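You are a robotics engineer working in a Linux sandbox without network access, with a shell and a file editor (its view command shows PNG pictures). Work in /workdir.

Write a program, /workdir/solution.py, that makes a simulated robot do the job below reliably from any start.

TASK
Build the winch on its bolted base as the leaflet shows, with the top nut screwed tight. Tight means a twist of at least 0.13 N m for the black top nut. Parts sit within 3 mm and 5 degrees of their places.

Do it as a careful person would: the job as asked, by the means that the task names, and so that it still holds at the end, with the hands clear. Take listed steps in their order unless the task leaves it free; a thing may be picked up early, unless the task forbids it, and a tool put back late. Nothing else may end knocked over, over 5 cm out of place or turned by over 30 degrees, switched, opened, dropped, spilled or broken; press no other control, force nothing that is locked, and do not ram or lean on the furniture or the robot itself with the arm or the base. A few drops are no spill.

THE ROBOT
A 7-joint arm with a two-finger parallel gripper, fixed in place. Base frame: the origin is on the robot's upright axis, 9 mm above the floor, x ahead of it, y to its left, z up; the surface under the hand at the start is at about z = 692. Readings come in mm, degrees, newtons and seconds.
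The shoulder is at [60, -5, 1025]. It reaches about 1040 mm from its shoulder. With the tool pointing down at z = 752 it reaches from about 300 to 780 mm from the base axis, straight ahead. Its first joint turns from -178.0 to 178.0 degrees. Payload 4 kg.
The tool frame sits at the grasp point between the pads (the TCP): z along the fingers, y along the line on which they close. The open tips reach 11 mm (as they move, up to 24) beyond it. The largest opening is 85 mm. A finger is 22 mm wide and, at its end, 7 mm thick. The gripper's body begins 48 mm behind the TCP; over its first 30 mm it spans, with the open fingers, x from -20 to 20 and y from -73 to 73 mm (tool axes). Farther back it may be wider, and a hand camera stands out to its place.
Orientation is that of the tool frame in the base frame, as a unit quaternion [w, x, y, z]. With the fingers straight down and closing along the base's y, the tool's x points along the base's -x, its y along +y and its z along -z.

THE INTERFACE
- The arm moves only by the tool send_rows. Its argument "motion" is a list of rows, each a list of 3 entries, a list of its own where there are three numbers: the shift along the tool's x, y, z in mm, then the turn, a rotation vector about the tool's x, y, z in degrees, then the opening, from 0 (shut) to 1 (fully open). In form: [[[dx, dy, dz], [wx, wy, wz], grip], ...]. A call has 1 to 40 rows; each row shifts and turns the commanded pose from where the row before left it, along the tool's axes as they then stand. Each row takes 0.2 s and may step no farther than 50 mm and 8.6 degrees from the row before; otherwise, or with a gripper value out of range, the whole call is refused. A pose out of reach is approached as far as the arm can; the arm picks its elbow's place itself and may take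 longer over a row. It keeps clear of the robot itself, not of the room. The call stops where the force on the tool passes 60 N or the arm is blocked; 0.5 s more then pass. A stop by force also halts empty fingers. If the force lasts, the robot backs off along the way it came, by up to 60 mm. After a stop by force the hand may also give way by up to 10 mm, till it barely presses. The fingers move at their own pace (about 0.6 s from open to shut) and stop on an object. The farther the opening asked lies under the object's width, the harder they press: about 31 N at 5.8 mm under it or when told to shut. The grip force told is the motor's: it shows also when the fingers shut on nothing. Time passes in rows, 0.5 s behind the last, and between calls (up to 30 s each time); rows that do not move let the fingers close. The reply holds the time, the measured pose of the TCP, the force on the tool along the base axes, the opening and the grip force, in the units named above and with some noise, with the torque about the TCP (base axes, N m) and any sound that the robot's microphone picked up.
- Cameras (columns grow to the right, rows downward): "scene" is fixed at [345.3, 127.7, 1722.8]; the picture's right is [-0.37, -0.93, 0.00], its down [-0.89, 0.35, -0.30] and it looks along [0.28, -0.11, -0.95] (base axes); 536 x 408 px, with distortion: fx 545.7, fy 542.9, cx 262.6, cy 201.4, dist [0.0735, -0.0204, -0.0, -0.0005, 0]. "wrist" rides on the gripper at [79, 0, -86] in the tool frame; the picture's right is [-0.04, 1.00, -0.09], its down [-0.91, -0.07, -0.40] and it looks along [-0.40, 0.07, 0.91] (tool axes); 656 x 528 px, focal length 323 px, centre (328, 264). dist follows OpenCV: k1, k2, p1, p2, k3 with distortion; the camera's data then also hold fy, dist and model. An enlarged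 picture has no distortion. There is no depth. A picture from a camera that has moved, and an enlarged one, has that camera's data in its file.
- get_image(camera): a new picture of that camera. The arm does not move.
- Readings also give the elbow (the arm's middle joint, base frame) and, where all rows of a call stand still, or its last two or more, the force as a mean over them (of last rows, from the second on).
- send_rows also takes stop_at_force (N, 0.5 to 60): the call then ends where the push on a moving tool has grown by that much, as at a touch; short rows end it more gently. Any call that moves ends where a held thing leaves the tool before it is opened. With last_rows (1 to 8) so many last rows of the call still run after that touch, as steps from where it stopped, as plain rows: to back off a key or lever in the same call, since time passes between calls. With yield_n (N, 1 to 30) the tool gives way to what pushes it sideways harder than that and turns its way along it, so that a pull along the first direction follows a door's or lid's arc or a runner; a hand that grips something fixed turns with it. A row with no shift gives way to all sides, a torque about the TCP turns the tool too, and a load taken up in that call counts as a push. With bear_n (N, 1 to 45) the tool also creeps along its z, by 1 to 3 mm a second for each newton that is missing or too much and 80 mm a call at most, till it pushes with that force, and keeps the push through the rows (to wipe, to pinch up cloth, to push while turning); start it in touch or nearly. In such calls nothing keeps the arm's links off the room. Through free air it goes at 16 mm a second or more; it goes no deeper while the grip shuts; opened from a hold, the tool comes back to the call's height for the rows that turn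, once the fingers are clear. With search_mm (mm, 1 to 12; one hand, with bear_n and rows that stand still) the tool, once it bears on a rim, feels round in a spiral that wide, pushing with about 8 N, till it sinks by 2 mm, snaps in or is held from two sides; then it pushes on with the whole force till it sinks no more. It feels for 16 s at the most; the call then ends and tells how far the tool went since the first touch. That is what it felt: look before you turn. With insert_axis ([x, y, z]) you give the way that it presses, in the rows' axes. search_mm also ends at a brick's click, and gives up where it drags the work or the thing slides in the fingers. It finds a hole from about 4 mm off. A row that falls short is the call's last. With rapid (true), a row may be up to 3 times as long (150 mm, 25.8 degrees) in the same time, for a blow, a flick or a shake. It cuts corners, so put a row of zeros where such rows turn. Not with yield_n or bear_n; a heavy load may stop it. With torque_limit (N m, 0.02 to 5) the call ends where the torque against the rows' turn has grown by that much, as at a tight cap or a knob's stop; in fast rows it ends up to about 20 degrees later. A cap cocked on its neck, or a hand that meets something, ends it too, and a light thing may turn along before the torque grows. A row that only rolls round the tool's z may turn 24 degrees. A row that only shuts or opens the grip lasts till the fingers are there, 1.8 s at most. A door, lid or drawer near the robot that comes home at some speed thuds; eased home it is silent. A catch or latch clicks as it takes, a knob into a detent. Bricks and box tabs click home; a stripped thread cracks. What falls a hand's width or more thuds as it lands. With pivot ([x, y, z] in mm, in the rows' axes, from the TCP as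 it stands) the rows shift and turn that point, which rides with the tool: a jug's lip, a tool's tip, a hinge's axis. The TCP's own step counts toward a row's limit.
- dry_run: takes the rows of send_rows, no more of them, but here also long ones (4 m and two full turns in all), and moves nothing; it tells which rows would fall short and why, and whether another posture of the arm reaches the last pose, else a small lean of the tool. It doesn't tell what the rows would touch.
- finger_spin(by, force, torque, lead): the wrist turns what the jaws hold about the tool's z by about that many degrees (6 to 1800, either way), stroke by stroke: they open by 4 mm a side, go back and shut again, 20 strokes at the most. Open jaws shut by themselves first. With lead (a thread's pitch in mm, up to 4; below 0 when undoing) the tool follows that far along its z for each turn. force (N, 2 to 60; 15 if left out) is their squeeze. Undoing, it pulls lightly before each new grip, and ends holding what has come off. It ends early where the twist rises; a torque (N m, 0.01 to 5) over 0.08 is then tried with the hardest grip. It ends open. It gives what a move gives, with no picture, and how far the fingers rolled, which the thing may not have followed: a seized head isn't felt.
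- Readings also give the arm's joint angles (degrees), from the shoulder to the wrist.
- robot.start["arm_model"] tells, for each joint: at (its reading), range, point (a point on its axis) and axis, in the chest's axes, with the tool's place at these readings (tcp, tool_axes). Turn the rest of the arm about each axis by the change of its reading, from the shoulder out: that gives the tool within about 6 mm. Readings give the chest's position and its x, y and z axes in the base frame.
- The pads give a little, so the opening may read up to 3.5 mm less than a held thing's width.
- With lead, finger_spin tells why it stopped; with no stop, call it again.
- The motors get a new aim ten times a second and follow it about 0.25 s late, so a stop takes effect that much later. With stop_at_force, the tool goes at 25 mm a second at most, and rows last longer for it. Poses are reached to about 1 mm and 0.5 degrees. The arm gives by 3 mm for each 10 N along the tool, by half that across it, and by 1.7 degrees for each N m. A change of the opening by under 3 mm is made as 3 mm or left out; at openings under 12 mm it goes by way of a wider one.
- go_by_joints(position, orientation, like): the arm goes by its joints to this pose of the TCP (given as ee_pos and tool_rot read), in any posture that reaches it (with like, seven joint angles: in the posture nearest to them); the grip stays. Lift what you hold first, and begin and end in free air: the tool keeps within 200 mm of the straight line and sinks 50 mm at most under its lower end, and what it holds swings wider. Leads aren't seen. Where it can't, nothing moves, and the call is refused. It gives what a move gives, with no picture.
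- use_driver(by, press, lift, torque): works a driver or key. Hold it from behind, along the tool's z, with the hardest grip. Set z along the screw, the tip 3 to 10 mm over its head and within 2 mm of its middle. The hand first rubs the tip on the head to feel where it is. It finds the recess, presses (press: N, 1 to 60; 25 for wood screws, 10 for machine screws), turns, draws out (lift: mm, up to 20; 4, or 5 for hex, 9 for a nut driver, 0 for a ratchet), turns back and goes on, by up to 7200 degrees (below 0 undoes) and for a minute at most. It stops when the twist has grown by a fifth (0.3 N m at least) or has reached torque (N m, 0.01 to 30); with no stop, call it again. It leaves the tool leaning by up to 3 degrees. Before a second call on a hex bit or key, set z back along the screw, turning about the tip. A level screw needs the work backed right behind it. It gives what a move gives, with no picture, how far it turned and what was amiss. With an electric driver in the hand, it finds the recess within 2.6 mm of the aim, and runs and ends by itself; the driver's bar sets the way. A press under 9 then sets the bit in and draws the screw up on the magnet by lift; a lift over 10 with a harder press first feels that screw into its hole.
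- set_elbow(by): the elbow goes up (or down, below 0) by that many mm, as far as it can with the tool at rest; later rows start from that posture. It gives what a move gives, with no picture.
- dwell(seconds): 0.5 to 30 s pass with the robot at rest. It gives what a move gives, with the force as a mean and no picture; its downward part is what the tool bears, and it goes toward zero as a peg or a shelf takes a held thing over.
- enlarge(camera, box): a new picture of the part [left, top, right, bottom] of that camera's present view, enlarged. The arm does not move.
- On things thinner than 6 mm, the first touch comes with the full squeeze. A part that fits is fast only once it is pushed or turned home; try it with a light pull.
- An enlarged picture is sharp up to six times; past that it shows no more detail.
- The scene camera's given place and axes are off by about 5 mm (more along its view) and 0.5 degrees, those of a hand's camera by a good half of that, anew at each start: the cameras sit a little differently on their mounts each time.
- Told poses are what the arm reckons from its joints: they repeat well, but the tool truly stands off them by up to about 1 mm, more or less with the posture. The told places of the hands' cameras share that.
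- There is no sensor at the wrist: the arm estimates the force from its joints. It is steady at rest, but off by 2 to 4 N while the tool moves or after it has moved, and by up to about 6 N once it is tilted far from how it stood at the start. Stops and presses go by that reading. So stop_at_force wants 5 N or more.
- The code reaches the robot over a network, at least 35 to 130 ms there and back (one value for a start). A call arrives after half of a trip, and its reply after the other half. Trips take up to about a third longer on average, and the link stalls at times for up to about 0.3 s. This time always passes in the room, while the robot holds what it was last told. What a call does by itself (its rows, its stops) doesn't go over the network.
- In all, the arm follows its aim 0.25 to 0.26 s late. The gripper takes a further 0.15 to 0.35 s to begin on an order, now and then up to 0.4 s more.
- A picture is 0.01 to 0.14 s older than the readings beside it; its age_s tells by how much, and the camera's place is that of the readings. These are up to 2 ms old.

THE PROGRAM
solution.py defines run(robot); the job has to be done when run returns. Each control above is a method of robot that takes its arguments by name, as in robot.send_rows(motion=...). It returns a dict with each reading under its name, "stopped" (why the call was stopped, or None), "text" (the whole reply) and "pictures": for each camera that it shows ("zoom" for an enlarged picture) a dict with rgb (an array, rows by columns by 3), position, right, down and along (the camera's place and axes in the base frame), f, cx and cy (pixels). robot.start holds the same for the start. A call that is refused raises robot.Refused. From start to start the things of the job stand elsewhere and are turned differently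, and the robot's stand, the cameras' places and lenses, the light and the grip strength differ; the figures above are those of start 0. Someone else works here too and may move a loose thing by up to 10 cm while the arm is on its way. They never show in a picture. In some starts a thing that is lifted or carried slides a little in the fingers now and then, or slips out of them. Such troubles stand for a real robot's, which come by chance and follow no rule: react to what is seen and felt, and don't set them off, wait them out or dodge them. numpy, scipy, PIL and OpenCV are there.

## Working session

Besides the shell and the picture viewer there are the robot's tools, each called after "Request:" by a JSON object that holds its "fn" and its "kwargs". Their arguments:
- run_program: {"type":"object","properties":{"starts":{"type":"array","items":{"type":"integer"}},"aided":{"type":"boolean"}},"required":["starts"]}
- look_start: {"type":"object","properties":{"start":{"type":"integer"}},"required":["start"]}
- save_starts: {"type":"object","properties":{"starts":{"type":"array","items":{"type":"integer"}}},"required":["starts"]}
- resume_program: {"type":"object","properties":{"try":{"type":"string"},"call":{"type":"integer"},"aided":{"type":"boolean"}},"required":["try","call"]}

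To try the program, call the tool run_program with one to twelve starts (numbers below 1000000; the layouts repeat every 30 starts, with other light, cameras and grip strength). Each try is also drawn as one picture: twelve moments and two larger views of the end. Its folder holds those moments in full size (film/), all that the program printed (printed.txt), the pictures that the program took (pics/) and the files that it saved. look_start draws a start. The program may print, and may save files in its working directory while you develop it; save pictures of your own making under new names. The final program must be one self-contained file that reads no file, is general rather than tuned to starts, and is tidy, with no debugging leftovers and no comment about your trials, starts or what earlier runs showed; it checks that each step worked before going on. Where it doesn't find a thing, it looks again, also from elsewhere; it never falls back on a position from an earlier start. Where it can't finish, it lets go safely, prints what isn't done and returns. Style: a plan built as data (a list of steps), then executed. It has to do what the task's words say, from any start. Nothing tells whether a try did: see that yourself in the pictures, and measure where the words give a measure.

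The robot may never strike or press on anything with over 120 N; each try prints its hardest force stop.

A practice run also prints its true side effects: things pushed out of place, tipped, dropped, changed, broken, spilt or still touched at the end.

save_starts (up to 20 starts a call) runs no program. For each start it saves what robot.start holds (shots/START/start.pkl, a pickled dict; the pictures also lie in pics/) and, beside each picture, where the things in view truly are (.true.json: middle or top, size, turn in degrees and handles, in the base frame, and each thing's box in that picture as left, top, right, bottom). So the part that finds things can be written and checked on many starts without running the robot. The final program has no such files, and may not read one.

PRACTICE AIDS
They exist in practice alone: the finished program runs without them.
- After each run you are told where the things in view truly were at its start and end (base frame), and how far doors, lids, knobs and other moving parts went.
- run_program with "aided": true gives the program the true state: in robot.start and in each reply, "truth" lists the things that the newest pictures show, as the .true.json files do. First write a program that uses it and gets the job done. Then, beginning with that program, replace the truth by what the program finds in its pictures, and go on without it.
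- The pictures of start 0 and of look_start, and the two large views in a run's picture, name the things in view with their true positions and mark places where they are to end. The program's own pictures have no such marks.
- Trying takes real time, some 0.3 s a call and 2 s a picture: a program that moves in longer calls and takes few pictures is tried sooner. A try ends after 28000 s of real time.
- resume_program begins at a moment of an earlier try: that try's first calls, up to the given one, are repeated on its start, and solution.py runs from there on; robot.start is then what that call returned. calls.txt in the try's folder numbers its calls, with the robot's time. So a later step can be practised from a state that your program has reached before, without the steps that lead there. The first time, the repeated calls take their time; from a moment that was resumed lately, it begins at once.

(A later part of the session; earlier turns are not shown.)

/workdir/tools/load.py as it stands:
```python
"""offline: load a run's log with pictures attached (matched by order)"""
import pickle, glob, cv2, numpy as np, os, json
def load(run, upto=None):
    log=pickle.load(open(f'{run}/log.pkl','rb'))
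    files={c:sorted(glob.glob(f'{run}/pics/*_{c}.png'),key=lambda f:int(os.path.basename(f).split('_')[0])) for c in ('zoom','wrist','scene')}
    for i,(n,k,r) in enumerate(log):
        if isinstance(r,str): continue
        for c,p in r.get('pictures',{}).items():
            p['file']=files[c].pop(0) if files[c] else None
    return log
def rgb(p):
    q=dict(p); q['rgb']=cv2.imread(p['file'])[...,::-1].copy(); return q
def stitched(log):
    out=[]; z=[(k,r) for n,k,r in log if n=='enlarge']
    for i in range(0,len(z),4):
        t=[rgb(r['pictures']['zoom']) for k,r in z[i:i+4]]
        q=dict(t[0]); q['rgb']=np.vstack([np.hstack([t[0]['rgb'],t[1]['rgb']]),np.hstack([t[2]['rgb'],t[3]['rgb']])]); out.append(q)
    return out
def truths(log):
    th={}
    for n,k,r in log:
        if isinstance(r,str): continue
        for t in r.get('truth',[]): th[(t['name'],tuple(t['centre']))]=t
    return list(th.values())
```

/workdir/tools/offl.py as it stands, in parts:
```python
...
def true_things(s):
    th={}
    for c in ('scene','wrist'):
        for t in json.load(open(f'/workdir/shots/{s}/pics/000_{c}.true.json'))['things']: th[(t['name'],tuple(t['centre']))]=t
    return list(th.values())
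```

```bash
cd /workdir && cat src/parts/30_vision.py src/parts/35_find.py
```

```text
# ---------------------------------------------------------------- pictures

# A tint is the logarithm of red and of blue over green. Colours are told by how they differ from the
# table: the ranges of that difference's direction, of its size (grey is at 1) and of the log brightness.
COLOURS = {"table": ((-180, 180), (0.0, 0.58), (-0.9, 0.6)),
           "dark": ((10, 90), (0.5, 1.9), (-9, 0.0)),
           "bright": ((5, 90), (0.5, 2.6), (-0.25, 9)),
           "wood": ((-80, -5), (1.1, 99), (-9, 9)),
           "yellow": ((-80, -38), (1.8, 99), (-9, 9)),
           "red": ((-25, 25), (2.4, 99), (-9, 9)),
           "blue": ((92, 140), (1.2, 99), (-9, 9))}
GREEN_TO_GREY = 0.9 + 0.43j


def tint_and_shade(rgb):
    red, green, blue = (np.log(cv2.GaussianBlur(np.float32(channel), (0, 0), 1.2) + 3)
                        for channel in np.moveaxis(rgb, -1, 0))
    return red - green + 1j * (blue - green), (red + green + blue) / 3


def edge_field(rgb):
    """The squared strength of the edges, as a vector at twice the angle of their normal."""
    field = np.zeros((*rgb.shape[:2], 2), np.float32)
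    for channel in np.moveaxis(rgb, -1, 0):
        image = cv2.GaussianBlur(np.sqrt(channel, dtype=np.float32), (0, 0), 0.8)
        gx, gy = (cv2.Scharr(image, -1, *order, scale=1 / 32) for order in ((1, 0), (0, 1)))
        field[..., 0] += gx * gx - gy * gy
        field[..., 1] += 2 * gx * gy
    return field


def joined(a, b, axis):
    """Two neighbouring pictures as one, the brighter dimmed to the other's exposure."""
    gain = np.median((a.take(-1, axis) + 1.0) / (b.take(0, axis) + 1.0))
    return np.concatenate([cv2.convertScaleAbs(a, alpha=min(1 / gain, 1)), cv2.convertScaleAbs(b, alpha=min(gain, 1))], axis)


def sample(image, pixels, how=cv2.INTER_LINEAR):
    return cv2.remap(image, np.asarray(pixels, np.float32), None, how)


def doubled(normals):
    return np.stack([normals[:, 0] ** 2 - normals[:, 1] ** 2, 2 * normals[:, 0] * normals[:, 1]], 1)


class View:
    """A picture with its camera. The mount is the camera's true pose in the frame of its told one."""

    def __init__(self, picture, mount, tool=None, gap=FULL_GAP):
        self.rgb, self.mount, self.tool, self.gap = picture["rgb"], mount, tool, gap
        axes = np.transpose([picture["right"], picture["down"], picture["along"]])
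        self.told = Pose(picture["position"], Rotation.from_matrix(axes).as_matrix())
        self.focal, self.centre = picture["f"], np.array([picture["cx"], picture["cy"]]) - 0.5
        self.size = np.array(self.rgb.shape[1::-1])
        self.fingers = np.zeros(self.rgb.shape[:2], np.uint8)
        for block in finger_blocks(min(gap, FULL_GAP)) if tool else ():
            corners = self.told.inverse().apply(tool.apply(block_points(block, 10.0)))
            corners = (corners[corners[:, 2] > 15, None] + raised(circle(3.0, 8), 0.0)).reshape(-1, 3)
            if len(corners):
                cv2.fillConvexPoly(self.fingers, cv2.convexHull(self.to_pixels(corners).astype(np.int32)), 1)
        self.rough_fields, self.colours = {}, {}

    @property
    def camera(self):
        return self.told @ self.mount

    def to_pixels(self, points):
        return points[..., :2] / np.maximum(points[..., 2:], 1.0) * self.focal + self.centre

    def project(self, points, mount=None):
        return self.to_pixels((self.told @ (mount or self.mount)).inverse().apply(points))

    def hit(self, pixel, z):
        """Where the pixel's ray meets the level z."""
        ray = self.camera.R @ [*(pixel - self.centre) / self.focal, 1.0]
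        return self.camera.p + ray * (z - self.camera.p[2]) / ray[2]

    def pixel_size(self, point):
        return max(self.camera.inverse().apply(point)[2], 20.0) / self.focal

    def look_up(self, image, points):
        column, row = np.moveaxis(np.clip(np.rint(self.project(points)), 0, self.size - 1).astype(int), -1, 0)
        return image[row, column]

    def shows(self, points, solids=()):
        """Which points are in the picture, and hidden neither by the fingers nor by these solids."""
        pixels = self.project(points)
        between_pads = np.abs(self.tool.inverse().apply(points)[..., 1]) < self.gap / 2 - 1.5
        shown = ((pixels > 3) & (pixels < self.size - 4)).all(-1)
        shown &= between_pads | (self.look_up(self.fingers, points) == 0)
        for solid in solids:
            rest = points[shown]
            rays = rest + unit(self.camera.p - rest) * np.geomspace(0.4, 160, 26)[:, None, None]
            shown[shown] = solid.distance(rays).min(0) > -0.4
        return shown

    def edges_of(self, thing, others=()):
        """The visible edge points of a thing, in its own frame, and their normals in the picture."""
        points, directions = thing.edges(self.camera.p)
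        shown = self.shows(thing.place(points), [thing, *others])
        points, directions = points[shown], directions[shown]
        runs = unit(self.project(thing.place(points + 0.1 * directions)) - self.project(thing.place(points)))
        return points, runs[:, ::-1] * [1, -1]

    @cached_property
    def grain(self):
        return max(np.median(length(edge_field(self.rgb)[::4, ::4])), 0.001)

    def rough_field(self, level):
        """The edge field of the picture shrunk so many times, in which all clear edges count as 1000."""
        if level not in self.rough_fields:
            field = edge_field(cv2.resize(self.rgb, None, fx=1 / level, fy=1 / level, interpolation=cv2.INTER_AREA))
            strength = np.hypot(field[..., :1], field[..., 1:])
            field *= 1000 / (strength + max(12 * np.median(strength), 0.02))
            self.rough_fields[level] = cv2.GaussianBlur(field, (0, 0), 1.0).astype(np.int16)
        return self.rough_fields[level]

    def crossings(self, pixels, normals, reach):
        """The edges along each pixel's normal, in steps of half a pixel: how far off, and how far above the grain."""
        ways = steps(reach + 1, 0.5)
        (left, top), (right, bottom) = np.int32([pixels.min(0) - reach - 8, pixels.max(0) + reach + 9]).clip(0)
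        probes = pixels[:, None] + normals[:, None] * ways[:, None] - [left, top]
        field = sample(edge_field(self.rgb[top:bottom, left:right]), probes, cv2.INTER_CUBIC) / self.grain
        strength = np.sqrt(np.einsum("pwc,pc->pw", field, doubled(normals)).clip(0))
        before, here, after = strength[:, :-2], strength[:, 1:-1], strength[:, 2:]
        between = 0.25 * (before - after) / np.minimum(before - 2 * here + after, -1e-6)
        return ways[1:-1] + between.clip(-0.5, 0.5), here * ((here > before) & (here >= after) & (here > 2.5))

    def name_colours(self, palette=None):
        """Sorts the pixels by colour. Returns the palette, which is the table's tint and its distance from grey."""
        tint, shade = tint_and_shade(self.rgb)
        if palette is None:
            width, height = self.size // 6
            middle = tint[height:4 * height:8, width:5 * width:8].ravel()
            greenest = middle[np.argsort((middle / GREEN_TO_GREY).real)[:len(middle) // 3:5]]
            commonest = max(greenest, key=lambda one: (np.abs(greenest - one) < 0.02).sum())
            paleness = ((tint - commonest) / GREEN_TO_GREY).real
            palette = commonest, np.median(paleness[paleness >= min(0.08, paleness.max())])
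        offset = (tint - palette[0]) / palette[1]
        plain = (np.abs(offset) < 0.4) & (self.fingers == 0)
        measures = np.angle(offset, deg=True), np.abs(offset), shade - np.median(shade[plain] if plain.any() else shade)
        self.colours = {name: np.all([(low <= value) & (value <= high) for value, (low, high) in zip(measures, ranges)], 0)
                        for name, ranges in COLOURS.items()}
        return palette

    def cover(self, things):
        """The pixels that these things take up."""
        covered = np.zeros_like(self.fingers)
        for thing in things:
            corners = cv2.convexHull(self.project(thing.outline).clip(-9999, 9999).astype(np.int32))
            cv2.polylines(cv2.fillConvexPoly(covered, corners, 1), [corners], True, 1, 7)
        return covered > 0

    def widest_wood(self):
        """The middle and the radius, in pixels, of the widest patch of wood or brass that lies on the table."""
        wood = ndimage.binary_fill_holes(ndimage.binary_closing(self.colours["wood"], iterations=2))
        width = ndimage.distance_transform_edt(np.pad(wood, 1))[1:-1, 1:-1]
        on_table = cv2.blur(self.colours["table"].astype(np.float32), tuple(self.size // 2)) > 0.3
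        row, column = np.unravel_index((width * on_table).argmax(), wood.shape)
        return np.array([column, row], float), width[row, column] * on_table[row, column]


# ---------------------------------------------------------------- fitting shapes to pictures

INDEPENDENT_POINTS = 25  # the errors of one picture's edge points go together; they count as so many


def match(thing, shifts, views, step, others=()):
    """How well the thing's edges agree with the pictures at each of its shifts, which lie a step apart."""
    total, count = np.zeros(len(shifts)), np.zeros(len(shifts))
    middle = shifts.mean(0)
    thing, shifts = thing.at(thing.pose.shifted(middle)), shifts - middle
    for view in views:
        points, normals = view.edges_of(thing, others)
        if len(points) < 20:
            continue
        chosen = np.linspace(0, len(points) - 1, min(len(points), 64 + len(points) // 10)).astype(int)
        level = max(1, round(step / 3.5 / view.pixel_size(thing.pose.p)))
        lens = np.array([[view.focal, 0, 0], [0, view.focal, 0], [*(view.centre + 0.5 - level / 2), level]])
        spots = np.float32(view.camera.inverse().apply(thing.place(points[chosen])) @ lens)
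        moves = np.float32(shifts @ view.camera.R @ lens)
        weights = np.float32(doubled(normals[chosen])).ravel() / (1000 * len(chosen))
        for first in range(0, len(shifts), 2000):
            moved = spots + moves[first:first + 2000, None]
            field = sample(view.rough_field(level), moved[..., :2] / moved[..., 2:])
            total[first:first + 2000] += field.reshape(len(moved), -1) @ weights * len(points)
        count += len(points)
    return total / np.maximum(count, 1)


def best_match(variants, shifts, views, step, others=()):
    """Of these variants of a thing, the one that agrees best with the pictures, at its best shift."""
    scores = np.array([match(variant, shifts, views, step, others) for variant in variants])
    variant, shift = np.unravel_index(scores.argmax(), scores.shape)
    return variants[variant].at(variants[variant].pose.shifted(shifts[shift]))


def slack(shift=(5, 5, 5), lean=0.0, yaw=0.0, scale=0.0, mount=0.0):
    """How far each figure of a fit is expected to change; those at zero are kept."""
    return np.array([*shift, lean, lean, yaw, scale, scale, *[4.0 * mount] * 3, *[0.5 * mount] * 3], float)


def fit(thing, views, freedom, others=(), reaches=(2.5, 1.2, 0.6)):
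    """The thing moved onto the edges of the pictures. Corrects the views' mount too, if that is free."""
    free, mount = freedom > 0, views[0].mount
    hub = thing.top if thing.kind.face else thing.pose.p

    def changed(values):
        change = np.zeros(len(freedom))
        change[free] = values * freedom[free]
        spin = thing.pose.R @ turn(change[3:6]) @ thing.pose.R.T
        pose = Pose(hub + change[:3], spin) @ thing.pose.shifted(-hub)
        return Thing(thing.kind, pose, thing.scale + change[[6, 6, 7]]), mount @ Pose(change[8:11], turn(change[11:]))

    values, nudges = np.zeros(free.sum()), np.eye(free.sum())
    for reach in np.repeat(reaches, 2):
        states = [changed(values + nudge) for nudge in (0, *nudges * 0.01)]
        rows = [np.zeros((0, len(values) + 2))]
        for view in views:
            points, normals = view.edges_of(states[0][0], others)
            if len(points) >= 10:
                pixels, *nudged = (view.project(moved.place(points), new_mount) for moved, new_mount in states)
                span = max(reach / view.pixel_size(thing.place(points.mean(0))), 2.0)
                ways, strengths = view.crossings(pixels, normals, span)
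                best = np.arange(len(points)), (np.sqrt(strengths) * np.exp(-(ways / span) ** 2)).argmax(1)
                ways, strengths = ways[best], strengths[best]
                slopes = ((np.array(nudged) - pixels) * normals).sum(-1).T / 0.01
                trust = np.minimum(strengths / 10, 1) * min(1.0, INDEPENDENT_POINTS / len(points))
                rows.append(np.column_stack([slopes * 4 / span, ways * 4 / span, trust]))
        slopes, (ways, trust) = np.vstack(rows)[:, :-2], np.vstack(rows)[:, -2:].T
        step = np.zeros(len(values))
        for tolerance in (4, 2, 1, 1, 1):
            weighted = slopes.T * trust / (1 + ((ways - slopes @ step) / tolerance) ** 2)
            step = np.linalg.solve(weighted @ slopes + nudges, weighted @ ways - values)
        values += step
    moved, new_mount = changed(values)
    mount.p, mount.R = new_mount.p, new_mount.R
    return moved


def support(thing, views, others=(), play=1.4):
    """The share of the thing's visible edges that the pictures show, each within some play of its place."""
    hits = count = 0
    for view in views:
        points, normals = view.edges_of(thing, others)
        if len(points) >= 25:
            size = view.pixel_size(thing.place(points.mean(0)))
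            near = max(0.25 / size, 0.5)
            shifts = grid(steps(1, 0.25), steps(1, 0.25)) * play / size
            edges = view.crossings(view.project(thing.place(points)), normals, 1.5 * play / size + near)[1] > 3.5
            edges = ndimage.maximum_filter1d(edges, 2 * round(2 * near) + 1, axis=1)
            columns = np.rint(2 * shifts @ normals.T).astype(int) + edges.shape[1] // 2
            hits += edges[np.arange(len(points)), columns].sum(1).max()
            count += len(points)
    return hits / max(count, 1)


def colour_share(thing, colour, views, others=()):
    """The share of the thing's top face that looks this colour."""
    points = thing.place(raised(circle(thing.kind.face[0], 24), thing.kind.face[1] + 0.5))
    hits = np.concatenate([view.look_up(view.colours[colour], points[view.shows(points, others)])
                           for view in views])
    return float(hits.mean()) if len(hits) else 0.0


# ---------------------------------------------------------------- finding the things

class Chart:
    """The table round a place as the views show it from above, in square cells."""
    CELL, COUNT = 3.0, 480

    def __init__(self, middle, views):
        self.origin = middle - np.array([1, 1, 0]) * self.CELL * self.COUNT / 2
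        self.views = views
        table = ndimage.binary_opening(next(self.shares("table", [0])) > 0, iterations=2)
        patches, _ = ndimage.label(table)
        self.table = patches == np.bincount(patches[table], minlength=2).argmax()
        self.extent = self.hull(np.argwhere(self.table))
        self.open_ground = ndimage.binary_fill_holes(ndimage.binary_closing(self.table, iterations=14))

    def hull(self, cells):
        corners = cv2.convexHull(cells[:, ::-1].astype(np.int32))
        return cv2.fillConvexPoly(np.zeros(self.table.shape, np.uint8), corners, 1) > 0

    def cells(self, points):
        return np.clip(np.rint((points - self.origin)[..., :2] / self.CELL), 0, self.COUNT - 1).astype(int)

    def places(self, mask, height=0.0):
        return raised(np.argwhere(mask) * self.CELL, height) + self.origin

    def shares(self, colour, heights, but=()):
        """At each height, the share of the views that see this colour above each cell, these things aside."""
        marks = [(1 - view.fingers) << (view.colours[colour] & ~view.cover(but)) for view in self.views]
        for height in heights:
            votes = np.zeros((2, self.COUNT, self.COUNT), np.float32)
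            for view, mark in zip(self.views, marks):
                lens = np.array([[view.focal, 0, view.centre[0]], [0, view.focal, view.centre[1]], [0, 0, 1]])
                plane = np.transpose([[0, self.CELL, 0], [self.CELL, 0, 0], self.origin + UP * height - view.camera.p])
                seen = cv2.warpPerspective(mark, lens @ view.camera.R.T @ plane, votes.shape[1:],
                                           flags=cv2.INTER_NEAREST | cv2.WARP_INVERSE_MAP)
                votes += [seen == 2, seen > 0]
            yield votes[0] / np.maximum(votes[1], 1)

    def footprint(self, things, margin):
        covered = np.any([self.hull(self.cells(thing.outline)) for thing in things], 0)
        return ndimage.distance_transform_edt(~covered) * self.CELL <= margin


class Clutter:
    """Whatever else stands on and round the table: the space through which no view sees bare table."""
    LAYER, TALLEST = 9.0, 270.0

    def __init__(self, chart, things):
        self.chart = chart
        feet = ndimage.binary_opening(chart.extent & ~chart.table & ~chart.footprint(things, 12), iterations=2)
        heights, overhang = feet * self.LAYER, ndimage.distance_transform_edt(~feet) * chart.CELL < 20
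        levels = np.arange(self.LAYER, self.TALLEST, self.LAYER)
        for level, bare in zip(levels, chart.shares("table", levels)):
            borne = ndimage.maximum_filter(heights, 3) > max(level - 30, 0)
            heights[overhang & borne & (bare == 0)] = level + self.LAYER
        heights[~chart.hull(np.vstack([np.argwhere(chart.table), chart.cells(SHOULDER)]))] = self.TALLEST
        self.block = int(self.LAYER / chart.CELL)
        heights = ndimage.maximum_filter(heights, self.block)[::self.block, ::self.block]
        free = heights[..., None] <= np.arange(0, 2 * self.TALLEST, self.LAYER)
        self.field = (ndimage.distance_transform_edt(free) - 0.5) * self.LAYER

    def distance(self, points):
        cells = np.moveaxis((points - self.chart.origin) / self.LAYER, -1, 0)
        return ndimage.map_coordinates(self.field, cells, order=1, mode="nearest")


def upright(place, yaw=0.0):
    return Pose(place, turn([0, 0, yaw]))


def find_base(views, levels):
    """The base, with its x along the pins to the robot's right; its disc is sought at these levels."""
    (pixel, _), view = max(((view.widest_wood(), view) for view in views), key=lambda patch: patch[0][1])
    around = grid(steps(24, 4), steps(24, 4), [-DISC_TOP])
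    shifts = np.concatenate([view.hit(pixel, level) + around for level in levels])
    disc = best_match([Thing(DISC, Pose([0, 0, 0]), (s, s, 1)) for s in np.arange(0.78, 1.26, 0.03)], shifts, views, 5)
    nearby = grid(steps(4, 2), steps(4, 2), steps(6, 3))
    right = azimuth(disc.pose.p) - 90
    base = best_match([Thing(BASE, upright(disc.pose.p, right + yaw), disc.scale) for yaw in steps(45, 3)],
                      nearby, views, 4)
    post = best_match([Thing(POST, base.pose.shifted(UP * DISC_TOP * (1 - s)), base.scale * [1, 1, s])
                       for s in np.arange(0.78, 1.36, 0.03)], nearby * [1, 1, 0], views, 4)
    base = fit(Thing(BASE, base.pose.at_height(post.pose.p[2]), post.scale), views,
               slack(yaw=3, scale=0.05, mount=1), reaches=(5, 3, 2, 1.2))
    turns = [base.at(upright(base.pose.p, right + (base.pose.yaw + by - right + 90) % 180 - 90)) for by in (0, 90)]
    return best_match(turns, np.zeros((1, 3)), views, 2)


def find_holder(chart, base):
    wood = (next(chart.shares("wood", [PLATE_TOP])) > 0.5) & chart.extent & ~chart.footprint([base], 6)
    wood = ndimage.binary_opening(ndimage.binary_fill_holes(wood), iterations=5)
    patches, count = ndimage.label(wood)
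    found = []
    for patch in np.argsort(-np.bincount(patches[wood], minlength=1))[:min(count, 3)]:
        places = chart.places(patches == patch)
        along = heading(np.linalg.eigh(np.cov(places[:, :2].T))[1][:, 1])
        variants = [Thing(HOLDER, upright(places.mean(0), along + end + yaw), base.scale)
                    for end in (0, 180) for yaw in steps(8, 2)]
        shifts = grid(steps(48, 3), steps(12, 3), [0]) @ turn([0, 0, along]).T
        holder = fit(best_match(variants, shifts, chart.views, 3), chart.views, slack((5, 5, 0), yaw=3))
        found.append((support(holder, chart.views), holder))
    merit, holder = max(found, key=lambda entry: entry[0], default=(0.0, None))
    return holder if merit > 0.2 else None


def attitudes(kind, odd):
    """The ways a part usually lies, or the odd ones: propped on something, toppled or upside down."""
    def every(yaw_step, *pitches):
        return [turn([0, 0, yaw]) @ turn([0, pitch, 0]) for yaw in range(0, 360, yaw_step) for pitch in pitches]

    if kind is FEEDER:
        return every(12, 0, -34, 180) if odd else every(12, -18)
    if kind is SPINDLE and odd:
        return every(10, 85)
    if odd:
        return every(45, 12, 26) + every(360, 180) * (kind in (DRUM, LOWER_JAW, UPPER_JAW))
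    return [turn([0, 0, yaw]) for yaw in ((0, 5.6, 11.2, 16.9) if kind is GEAR else (0,))]


def loose_slack(kind):
    return slack(lean=15, yaw=10 if kind in (GEAR, FEEDER) else 0)


def likely_tops(kind, chart, scale, known, odd):
    """Where the colours allow the top of such a part, in clusters, the likeliest first."""
    radius, face = kind.face[0] * scale[0] / chart.CELL, kind.face[1] * scale[2]
    ring = np.float32(np.abs(np.hypot(*np.meshgrid(steps(radius + 1, 1), steps(radius + 1, 1))) - radius) < 0.6)
    greys = ("dark", "bright")
    alike = [thing for thing in known if thing.kind.colour in (greys if kind.colour in greys else (kind.colour,))]
    heights = np.arange(0 if odd else face, face + 36, 3)
    odds = np.array([cv2.filter2D(share, -1, ring / ring.sum()) * chart.open_ground
                     for share in chart.shares(kind.colour, heights, alike)])
    likely = odds > (0.2 if odd else 0.3)
    clusters, count = ndimage.label(ndimage.binary_dilation(likely.any(0), iterations=2))
    ranks = np.argsort(ndimage.maximum(odds.max(0), clusters, np.arange(count + 1))[1:])[::-1] + 1
    return [np.vstack([chart.places(layer & (clusters == cluster), height) for layer, height in zip(likely, heights)])
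            for cluster in ranks[:4 if odd else 12]]


def sightings(kind, chart, scale, known, odd):
    """The likeliest parts of this kind among what the known things leave unexplained, each with its merit."""
    variants = [Thing(kind, Pose(-axes[:, 2] * kind.face[1] * scale[2], axes), scale) for axes in attitudes(kind, odd)]
    peaks = []
    for tops in likely_tops(kind, chart, scale, known, odd):
        scores = np.array([match(variant, tops, chart.views, 3) for variant in variants])
        for _ in range(2):
            variant, top = np.unravel_index(scores.argmax(), scores.shape)
            peaks.append((scores.max(), variants[variant].at(variants[variant].pose.shifted(tops[top]))))
            scores[:, length((tops - tops[top])[:, :2]) < 20] = 0
    for score, thing in sorted(peaks, key=lambda peak: -peak[0])[:5]:
        if score > 0.08:
            thing = fit(thing, chart.views, loose_slack(kind), reaches=(3, 2, 1.2))
            colour = colour_share(thing, kind.colour, chart.views, known)
            yield support(thing, chart.views, known) * min(1.0, 0.4 + colour), thing


def same_spot(one, other):
    return np.median(other.distance(one.place(raised(circle(one.kind.face[0], 12), one.kind.face[1] - 1.5)))) < 2.5


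def find_parts(kinds, chart, scale, known):
    """As many of these parts as the views show; the surest sightings are settled first."""
    missing, found, seen = list(kinds), [], []
    for odd, feeder, least_merit in ((False, False, 0.6), (False, True, 0.55), (True, None, 0.47)):
        for kind in {kind.name: kind for kind in missing if feeder in (None, kind is FEEDER)}.values():
            seen += sightings(kind, chart, scale, known + found, odd)
        for merit, thing in sorted(seen, key=lambda entry: -entry[0]):
            if merit > least_merit and thing.kind in missing and not any(same_spot(thing, other) for other in found):
                missing.remove(thing.kind)
                found.append(thing)
    find_parts.seen = seen  #DBG
    return found
```

```bash
cd /workdir && cat src/parts/40_arm.py src/parts/50_bench.py tools/offl.py tools/draw.py tmp/t5.py tmp/run_cal.py
```

```text
# ---------------------------------------------------------------- the arm

class Arm:
    """Moves the tool to poses of the base frame and keeps the newest readings."""

    def __init__(self, robot):
        self.robot = robot
        self.read(robot.start)
        self.aim = self.tool
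        self.opening = min(self.gap, FULL_GAP)

    def read(self, reply):
        w, x, y, z = reply["tool_rot"]
        self.tool = Pose(reply["ee_pos"], Rotation.from_quat([x, y, z, w]).as_matrix())
        self.gap = reply["finger_gap"]
        self.force = np.array(reply["contact_force"])
        self.elbow = np.array(reply["elbow"])
        return reply

    def follow(self, poses, **options):
        """Goes through the poses, one row each. Returns why the move was stopped, if it was."""
        for first in range(0, len(poses), 40):
            start, rows = self.aim, []
            for pose in poses[first:first + 40]:
                step = self.aim.inverse() @ pose
                rows.append([step.p.tolist(), turn_vector(step.R).tolist(), self.opening / FULL_GAP])
                self.aim = pose
            stopped = self.read(self.robot.send_rows(motion=rows, **options))["stopped"]
            miss = self.aim.inverse() @ self.tool
            if stopped and "on the row's line" in stopped:
                line = unit(self.aim.p - start.p)
                self.aim = Pose(start.p + line * (line @ (self.tool.p - start.p)), start.R)
                return stopped
            if stopped or length(miss.p) > 8 or length(turn_vector(miss.R)) > 3:
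                self.aim = self.tool
                return stopped or "the arm fell short"
        return None

    def move(self, goal, step=40.0, **options):
        return self.follow(way(self.aim, goal, step), **options)

    def rest(self):
        self.follow([self.aim, self.aim])

    def settle(self, goal):
        """Goes to the pose and takes out what the arm misses it by. Returns the correction."""
        self.move(goal, 10)
        for _ in range(3):
            self.rest()
            if length(goal.p - self.tool.p) < 0.3:
                break
            self.follow([self.aim.shifted(0.8 * (goal.p - self.tool.p).clip(-2, 2))])
        return self.aim.p - goal.p

    def raise_elbow(self):
        joints = arm_joints(self.tool)
        if joints and joints[0][2] - self.elbow[2] > 15:
            self.read(self.robot.set_elbow(by=float(joints[0][2] - self.elbow[2])))
            self.aim = self.tool

    def go_by_joints(self, goal):
        """Goes to the pose in the posture with the elbow up and the wrist unwound."""
        x, y, z, w = Rotation.from_matrix(goal.R).as_quat().tolist()
        like = [azimuth(goal.p), 35, 0, 85, 0, 50, -twist(goal)]
        reply = self.read(self.robot.go_by_joints(position=goal.p.tolist(), orientation=[w, x, y, z], like=like))
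        self.aim = self.tool if reply["stopped"] else goal
        return reply["stopped"]

    def set_gap(self, gap):
        self.opening = float(np.clip(gap, 0, FULL_GAP))
        self.read(self.robot.send_rows(motion=[[[0, 0, 0], [0, 0, 0], self.opening / FULL_GAP]]))



# ---------------------------------------------------------------- the workplace

# Where the hand looks from at the height of its start: (radius, azimuth against the base's, tilt).
SURVEY = [(530, 0, 18), (530, -28, 18), (350, -38, 16), (350, 38, 16), (530, 28, 18)]
OTHER_SURVEY = [(590, -14, 25), (450, -42, 20), (340, 0, 8), (450, 42, 20), (590, 14, 25)]
# Where the hand looks at the post's top from: (twist, tilt, the tool's place along its x and y, height).
CALIBRATION = [(0, 15, -20, 60, 140), (0, 15, -20, -60, 110), (-80, 20, -30, 40, 90), (-80, 0, 0, 0, 35),
               (0, -18, 40, 0, 70), (0, 0, 0, 0, 35), (80, 0, 0, 0, 35), (80, 20, -30, -40, 90), (0, 25, -8, 0, 35)]
TABLE_BELOW_START = (200.0, 430.0)
ROOM = 18.0  # what the hand keeps clear of everything on its ways


class Bench:
    """What is known of the workplace, with the looks that tell it and the ways through it."""

    def __init__(self, robot, kinds):
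        self.robot, self.arm = robot, Arm(robot)
        self.mount = Pose([0, 0, 0])
        self.lens = View(robot.start["pictures"]["wrist"], self.mount)
        self.bracket = self.arm.tool.inverse() @ self.lens.told
        self.ceiling = self.arm.tool.p[2]
        self.base = self.holder = self.chart = self.clutter = self.palette = None
        self.wanted, self.loose, self.fitted = list(kinds), [], []
        self.held = None  # the part in the hand, with its pose in the tool frame

    def things(self, but=()):
        return [thing for thing in (self.base, self.holder, *self.loose, *self.fitted) if thing and thing not in but]

    def distance(self, points, but=(), far=ROOM):
        """How far each point is from whatever stands on the table, as far as that matters."""
        distance = np.minimum(self.clutter.distance(points), far)
        for thing in self.things(but):
            near = ((points > thing.bounds[0] - far) & (points < thing.bounds[1] + far)).all(1)
            if near.any():
                distance[near] = np.minimum(distance[near], thing.distance(points[near]))
        return distance

    def is_clear(self, poses):
        points = hand_points(round(self.arm.opening), 9.0)
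        if self.held:
            points = np.vstack([points, self.held.outline[::3]])
        return all(self.distance(pose.apply(points)).min() >= ROOM for pose in poses)

    def route(self, start, goal):
        """The poses straight up, across where that is first clear, and straight down; None if there is no way."""
        levels = self.base.pose.p[2] + np.arange(80, 400, 35)
        ends = [np.unique(np.maximum(levels, pose.p[2])) for pose in (start, goal)]
        for first, last in sorted(product(*ends), key=sum):
            up, over = start.at_height(first), goal.at_height(last)
            poses = way(start, up, 20) + way(up, over) + way(over, goal, 20)
            if all(map(arm_joints, poses[1:])) and self.is_clear([up, over, *way(up, over, 15)]):
                return way(start, up, 20) + [up] + way(up, over) + [over] + way(over, goal, 20)
        return None

    def travel(self, goal):
        poses = self.route(self.arm.aim, goal)
        stopped = self.arm.follow(poses) if poses else "there is no clear way"
        if stopped:
            raise Trouble(f"the hand didn't arrive: {stopped}")

    def view(self, picture):
        return View(picture, self.mount, self.arm.tool, self.arm.gap)

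    def wide_look(self):
        view = self.view(self.robot.get_image(camera="wrist")["pictures"]["wrist"])
        view.name_colours(self.palette)
        return view

    def enlarged(self, corner, size):
        return self.robot.enlarge(camera="wrist", box=[int(n) for n in (*corner, *corner + size)])["pictures"]["zoom"]

    def sharp_look(self):
        """The whole view at twice the size, joined from four pictures."""
        half = self.lens.size // 2
        pictures = [self.enlarged(half * corner, half) for corner in ((0, 0), (1, 0), (0, 1), (1, 1))]
        a, b, c, d = (picture["rgb"] for picture in pictures)
        view = self.view({**pictures[0], "rgb": joined(joined(a, b, 1), joined(c, d, 1), 0)})
        self.palette = view.name_colours(self.palette)
        return view

    def close_look(self, points, border=8.0):
        """An enlarged picture of these points."""
        points = (self.arm.tool @ self.bracket @ self.mount).inverse().apply(points)
        low, high = (self.lens.to_pixels(points + [side, side, 0]) for side in (-border, border))
        size = np.rint(self.lens.size * np.clip(((high.max(0) - low.min(0)) / self.lens.size).max(), 1 / 6, 0.9))
        corner = np.rint(np.clip((low.min(0) + high.max(0) - size) / 2, 0, self.lens.size - size))
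        return self.view(self.enlarged(corner, size))

    def station(self, radius, direction, tilt):
        return Pose(polar(radius, direction, self.ceiling) + SHOULDER * [1, 1, 0], pointing_down(direction, tilt))

    def look_from(self, stations, direction):
        views = []
        for radius, aside, tilt in stations:
            station = self.station(radius, direction + aside, tilt)
            if self.base is None:
                self.arm.move(station)
            elif self.route(self.arm.aim, station):
                self.travel(station)
            self.arm.rest()
            views.append(self.sharp_look())
        return views

    def find_base(self):
        """Looks for the base where the scene camera shows it, then to either side of that."""
        levels = self.ceiling - np.arange(*TABLE_BELOW_START, 4)
        scene = View(self.robot.start["pictures"]["scene"], Pose([0, 0, 0]))
        scene.name_colours()
        patch, middle = (azimuth(scene.hit(pixel, levels.mean())) for pixel in (scene.widest_wood()[0], scene.centre))
        self.arm.set_gap(FULL_GAP)
        for direction in (patch, middle, middle - 25, middle + 25):
            self.arm.move(self.arm.aim.at_height(self.ceiling + 50))
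            self.arm.go_by_joints(self.station(400, direction, 0).shifted(UP * 50))
            self.palette = None
            views = self.look_from(SURVEY, direction)
            base = find_base(views, levels)
            if support(base, views) > 0.5:
                self.base, self.chart = base, Chart(base.pose.p, views)
                self.clutter = Clutter(self.chart, [base])
                return views
            self.mount.p, self.mount.R = np.zeros(3), np.eye(3)
        raise Trouble("the winch's base isn't in sight")

    def calibrate(self):
        """Measures the base and the camera's mount together, from all round the post."""
        top, views = self.base.place(raised(circle(12, 8), POST_TOP)), []
        for aside, tilt, *place in CALIBRATION:
            yaw = azimuth(top.mean(0)) + aside
            pose = Pose(upright(top.mean(0), yaw).apply(place), pointing_down(yaw, tilt))
            if self.is_clear([pose.shifted(UP * 10)]) and self.route(self.arm.aim, pose):
                self.travel(pose)
                self.arm.rest()
                views.append(self.close_look(top))
                if tilt:
                    views.append(self.close_look(self.base.place(raised(circle(62, 12), DISC_TOP)), 4))
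        casting = Thing(CASTING, self.base.pose, self.base.scale)
        casting = best_match([casting], grid(steps(3, 1.5), steps(3, 1.5), steps(9, 1.5)), views, 3)
        casting = fit(casting, views, slack(yaw=3, scale=0.03, mount=1), reaches=(5, 3, 1.5, 0.7, 0.4))
        if support(casting, views, play=0.3) < 0.55:
            raise Trouble("the post can't be measured")
        self.base = Thing(BASE, casting.pose, casting.scale)

    def take_stock(self, views):
        """Finds the holder, the parts still wanted and all else in these views."""
        self.chart = Chart(self.base.pose.p, views)
        self.holder, self.loose = find_holder(self.chart, self.base), []
        self.loose = find_parts(self.wanted, self.chart, self.base.scale, self.things())
        self.clutter = Clutter(self.chart, self.things())
import sys,time; sys.path[:0]=['/workdir/tools','/workdir/src']
from load import *; from draw import *; from mont import mont
from main import *
import main
np.set_printoptions(suppress=True,linewidth=170,precision=2)
def tool_of(r):
    w,x,y,z=r['tool_rot']; return Pose(r['ee_pos'],Rotation.from_quat([x,y,z,w]).as_matrix())
class Offline:
    def __init__(s,run):
        s.log=load(run if '/' in run else 'runs/'+run); s.mount=Pose([0,0,0]); s.palette=None
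        s.sharp=[i for i,(n,k,r) in enumerate(s.log) if n=='enlarge' and k['box']==[0,0,328,264] and i+3<len(s.log) and s.log[i+3][0]=='enlarge']
        tiles={i+j for i in s.sharp for j in range(4)}
        s.close=[i for i,(n,k,r) in enumerate(s.log) if n=='enlarge' and i not in tiles]
        s.wide=[i for i,(n,k,r) in enumerate(s.log) if n=='get_image']
    def state(s,i):
        while isinstance(s.log[i][2],str) or 'ee_pos' not in s.log[i][2]: i-=1
        return s.log[i][2]
    def view(s,i):
        r=s.state(i); pic=lambda j:rgb(list(s.log[j][2]['pictures'].values())[0])
        if i in s.sharp:
            ps=[pic(i+j) for j in range(4)]
            a,b,c,d=(p['rgb'] for p in ps); p={**ps[0],'rgb':joined(joined(a,b,1),joined(c,d,1),0)}
        else: p=pic(i)
        v=View(p,s.mount,tool_of(r),r['finger_gap'])
        if i not in s.close:
            if s.palette is None and s.sharp and i!=s.sharp[0]: s.view(s.sharp[0])
            s.palette=v.name_colours(s.palette)
        return v
    def views(s,idx): return [s.view(i) for i in idx]
def calibrated(run):
    "offline, survey views, base (cached)"
    o=Offline(run); vs=o.views(o.sharp[:5]); f=f'/workdir/tmp/cal_{run}.pkl'
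    if not os.path.exists(f):
        base=find_base(vs,o.log[0][2]['ee_pos'][2]-np.arange(200,430,4)); cv=o.views(o.close[:15]); c=Thing(CASTING,base.pose,base.scale)
        c=best_match([c], grid(steps(3, 1.5), steps(3, 1.5), steps(9, 1.5)), cv, 3)
        c=fit(c, cv, slack(yaw=3, scale=0.03, mount=1), reaches=(5, 3, 1.5, 0.7, 0.4)); pickle.dump((o.mount,c.pose,c.scale),open(f,'wb'))
    m,p,sc=pickle.load(open(f,'rb')); o.mount.p,o.mount.R=m.p,m.R
    return o,vs,Thing(BASE,p,sc)
ALL=[GEAR,GEAR,WASHER,BEARING,SPACER,BEARING,DRUM,LOWER_JAW,RED_RING,UPPER_JAW,FEEDER,NUT,SPINDLE]
short=lambda k:k.name.split()[-2 if 'jaw' in k.name or 'arm' in k.name else -1][:4]
def true_things(s):
    th={}
    for c in ('scene','wrist'):
        for t in json.load(open(f'/workdir/shots/{s}/pics/000_{c}.true.json'))['things']: th[(t['name'],tuple(t['centre']))]=t
    return list(th.values())
import cv2, numpy as np
def overlay(view, things, centre=None, half=60, out=400, others=None):
    """crop around centre (half mm) with edge points drawn"""
    im=view.rgb[...,::-1]
    if centre is None: k=out/im.shape[1]; o=np.zeros(2); size=(out,int(im.shape[0]*k))
    else:
        c=view.project(np.array(centre,float)); h=half/view.pixel_size(np.array(centre,float)); k=out/(2*h); o=c-h; size=(out,out)
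    im=cv2.warpAffine(np.ascontiguousarray(im),np.array([[k,0,-k*o[0]],[0,k,-k*o[1]]]),size,flags=cv2.INTER_CUBIC if k>1 else cv2.INTER_AREA)
    for t in things:
        P,n=view.edges_of(t,[x for x in (others if others is not None else things) if x is not t])
        if not len(P): continue
        px=view.project(t.place(P)); near=max(.35/view.pixel_size(t.pose.p),.75); w,st=view.crossings(px,n,near); hit=((st>3.5)&(np.abs(w)<near)).any(1)
        for u,h in zip((px-o)*k,hit):
            if np.abs(u).max()<5000: cv2.circle(im,(int(u[0]*16),int(u[1]*16)),10,(255,255,0) if h else (0,0,255),-1,cv2.LINE_AA,4)
    return im
import sys; sys.path[:0]=['tools']
from offl import *
for s in map(int,sys.argv[1:]):
    o,vs,base=calibrated(f'013_start{s}'); t0=time.time(); ch=Chart(base.pose.p,vs); ho=find_holder(ch,base)
    found=find_parts(ALL,ch,base.scale,[base]+[ho]*bool(ho)); seen=find_parts.seen; th=true_things(s)
    def err(t):
        c=t.place([13,0,-6]) if t.kind is FEEDER else t.place([0,0,t.kind.face[1]/2])
        return min(length(c-x['centre']) for x in th if x['name']==t.kind.name)
    print(s,'%.0fs'%(time.time()-t0),len(found),' '.join('%s %.2f/%.1f%s'%(short(t.kind),m,err(t),'L%.0f'%t.pose.lean if t.pose.lean>3 else '') for m,t in seen if t in found),'| false:',' '.join('%s %.2f@%s'%(short(t.kind),m,''.join(short(x.kind) for x in found if same_spot(t,x))) for m,t in sorted(seen,key=lambda e:-e[0]) if err(t)>5 and m>.45),flush=True)
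    pickle.dump([(t.kind.name,t.pose) for t in found+[ho]],open(f'tmp/found{s}.pkl','wb'))


def run(robot):
    b=Bench(robot,[]); views=b.find_base(); dbg('rough',b.base.pose.p,b.base.pose.yaw,b.base.scale,b.mount.p,turn_vector(b.mount.R))
    b.calibrate(); dbg('fine',b.base.pose.p,b.base.pose.yaw,b.base.scale,b.mount.p,turn_vector(b.mount.R))
    globals()['SUMMARY']=(b.base.pose.p.round(1),b.base.scale.round(3))
```

View /workdir/tmp/a.png

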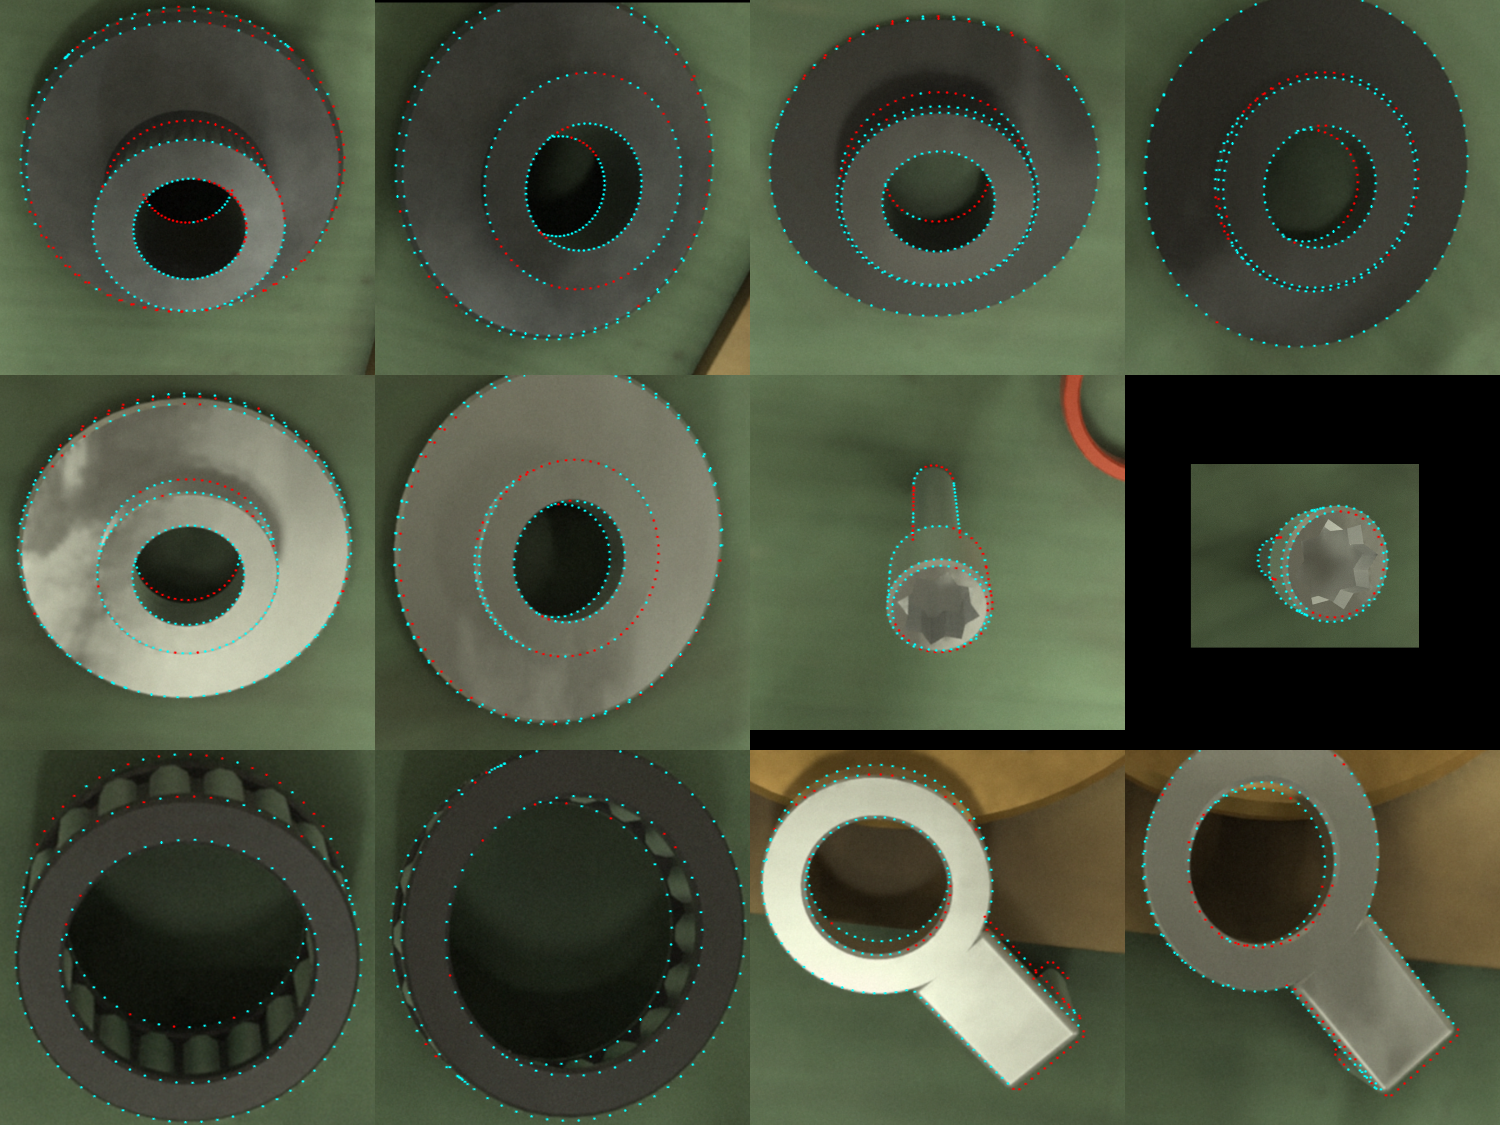

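View /workdir/start0/pics/000_wrist.png

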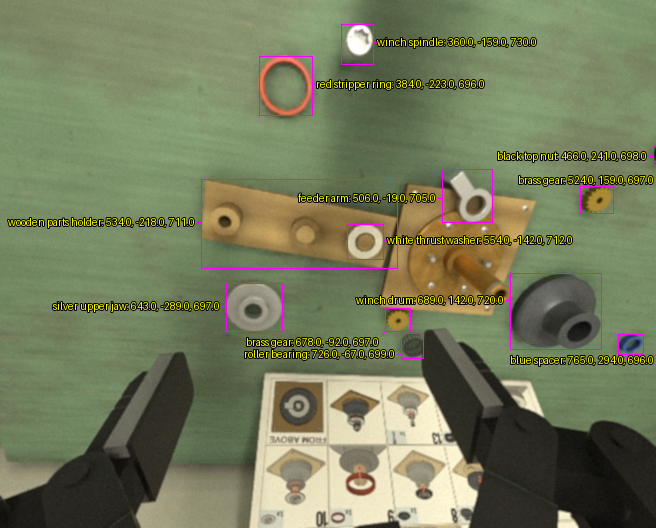

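```bash
cd /workdir && cat tmp/t7.py tools/showshots.py && python3 - <<'E'
import pickle
for r in ('004','005','007','008','009','010'):
    s=pickle.load(open(f'runs/{r}_start0/shots.pkl','rb'))
    print(r,[(i,x['tag']) for i,x in enumerate(s) if any(w in str(x['tag']) for w in ('feed','hold','wash'))], list(s[0].keys()))
E
```

```text
import sys; sys.path[:0]=['tools']
from offl import *
o,vs,base=calibrated('013_start0'); th=true_things(0); K={k.name:k for k in ALL}
S=[x for r in ('004','005') for x in pickle.load(open(f'runs/{r}_start0/shots.pkl','rb'))]
V=[View(x,o.mount,Pose(x['p'],x['R']),x['gap']) for x in S if str(x['tag']).split()[0] not in ('start','base','top','disc')]
ims=[]
for name in sys.argv[1:]:
    t=[x for x in th if name in x['name']][0]; k=K[t['name']]
    p=Thing(k,upright([*t['centre'][:2],t['foot_top_z'][0]],t['yaw']),base.scale)
    if k is FEEDER: p=p.at(p.pose@Pose([-13,0,19]))
    mine=[v for v in V if v.focal>400 and length(v.project(p.top)-v.size/2)<150]
    p=fit(p,mine,slack(yaw=5*(k in (GEAR,FEEDER)))); print(name,len(mine),p.pose.p-[*t['centre'][:2],base.pose.p[2]],[round(support(p,[v]),2) for v in mine])
    ims+=[overlay(v,[p],p.outline.mean(0),(p.bounds[1]-p.bounds[0]).max()*.56,375) for v in mine[:1]+mine[-1:]]
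mont(ims,'tmp/a.png',4)
import sys,pickle,cv2
sys.path.insert(0,'/workdir/tools'); from mont import mont
S=pickle.load(open(sys.argv[1],'rb'))
idx=eval(sys.argv[4]) if len(sys.argv)>4 else range(len(S))
ims=[]
for i in idx:
    im=cv2.resize(S[i]['rgb'][:,:,::-1],None,fx=float(sys.argv[3]),fy=float(sys.argv[3]),interpolation=cv2.INTER_AREA); cv2.putText(im,f"{i} {S[i]['tag']}",(3,12),0,0.45,(0,255,255),1); ims.append(im)
mont(ims,'/workdir/tmp/a.png',int(sys.argv[2]))
print(len(S))
004 [(53, 'white thrust washer'), (54, 'white thrust washer'), (69, 'feeder arm'), (70, 'feeder arm'), (75, 'wooden parts holder'), (76, 'wooden parts holder')] ['position', 'right', 'down', 'along', 'f', 'cx', 'cy', 'age_s', 'rgb', 'tag', 'p', 'R', 'gap', 'q']
005 [(38, 'white thrust washer'), (39, 'white thrust washer'), (54, 'feeder arm'), (55, 'feeder arm')] ['position', 'right', 'down', 'along', 'f', 'cx', 'cy', 'age_s', 'rgb', 'tag', 'p', 'R', 'gap', 'q', 'truth']
007 [(1, 'feeder'), (2, 'feeder hover'), (3, 'feeder down'), (11, 'washer'), (12, 'washer hover'), (13, 'washer down'), (14, 'washer after')] ['position', 'right', 'down', 'along', 'f', 'cx', 'cy', 'age_s', 'rgb', 'tag', 'p', 'R', 'gap', 'q', 'truth']
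008 [(18, 'feeder'), (19, 'feeder hover'), (20, 'feeder down'), (21, 'feeder after')] ['position', 'right', 'down', 'along', 'f', 'cx', 'cy', 'age_s', 'rgb', 'tag', 'p', 'R', 'gap', 'q', 'truth']
009 [] ['position', 'right', 'down', 'along', 'f', 'cx', 'cy', 'age_s', 'rgb', 'tag', 'p', 'R', 'gap', 'q', 'truth']
010 [] ['position', 'right', 'down', 'along', 'f', 'cx', 'cy', 'age_s', 'rgb', 'tag', 'p', 'R', 'gap', 'q', 'truth']
```

```bash
cd /workdir && python3 - <<'E'
import sys; sys.path[:0]=['tools']
from offl import *
for s in range(12):
    th=true_things(s)
    d=[t for t in th if t['name']=='winch drum'][0]
    print(s,'drum',d['size'],[(t['name'][:6],t['size'],t.get('turn')) for t in th if t['name'] in('feeder arm','wooden parts holder','winch spindle')][:4])
print(th[0].keys(), {t['name'] for t in th})
E
```

```text
0 drum [120.0, 120.0, 56.0] [('feeder', [65.0, 39.0, 26.0], None), ('winch ', [22.0, 22.0, 77.0], None), ('wooden', [226.0, 69.0, 39.0], None)]
1 drum [105.0, 105.0, 55.0] [('feeder', [57.0, 34.0, 26.0], None), ('winch ', [19.0, 19.0, 75.0], None)]
2 drum [115.0, 115.0, 58.0] [('feeder', [62.0, 38.0, 27.0], None), ('winch ', [21.0, 21.0, 80.0], None), ('wooden', [217.0, 66.0, 41.0], None)]
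3 drum [137.0, 137.0, 60.0] [('feeder', [74.0, 45.0, 28.0], None), ('winch ', [25.0, 25.0, 82.0], None), ('wooden', [259.0, 79.0, 42.0], None)]
4 drum [115.0, 115.0, 54.0] [('feeder', [62.0, 38.0, 25.0], None), ('winch ', [21.0, 21.0, 74.0], None)]
5 drum [121.0, 121.0, 53.0] [('feeder', [66.0, 40.0, 25.0], None), ('winch ', [22.0, 22.0, 72.0], None)]
6 drum [130.0, 130.0, 63.0] [('feeder', [70.0, 43.0, 29.0], None), ('winch ', [23.0, 23.0, 86.0], None)]
7 drum [124.0, 124.0, 62.0] [('feeder', [67.0, 41.0, 29.0], None), ('winch ', [22.0, 22.0, 85.0], None)]
8 drum [137.0, 137.0, 60.0] [('feeder', [74.0, 45.0, 28.0], None), ('winch ', [25.0, 25.0, 82.0], None), ('wooden', [258.0, 78.0, 42.0], None)]
9 drum [112.0, 112.0, 60.0] [('feeder', [61.0, 37.0, 28.0], None), ('winch ', [20.0, 20.0, 82.0], None)]
10 drum [125.0, 125.0, 54.0] [('feeder', [68.0, 41.0, 25.0], None), ('winch ', [23.0, 23.0, 74.0], None), ('wooden', [236.0, 72.0, 38.0], None)]
11 drum [133.0, 133.0, 66.0] [('feeder', [72.0, 44.0, 31.0], None), ('winch ', [24.0, 24.0, 90.0], None)]
dict_keys(['name', 'centre', 'size', 'yaw', 'tilt', 'foot_top_z', 'box']) {'black top nut', 'black lower jaw', 'blue spacer', 'feeder arm', 'winch spindle', 'white thrust washer', 'red stripper ring', 'brass gear', 'winch drum', 'silver upper jaw', 'roller bearing'}
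```

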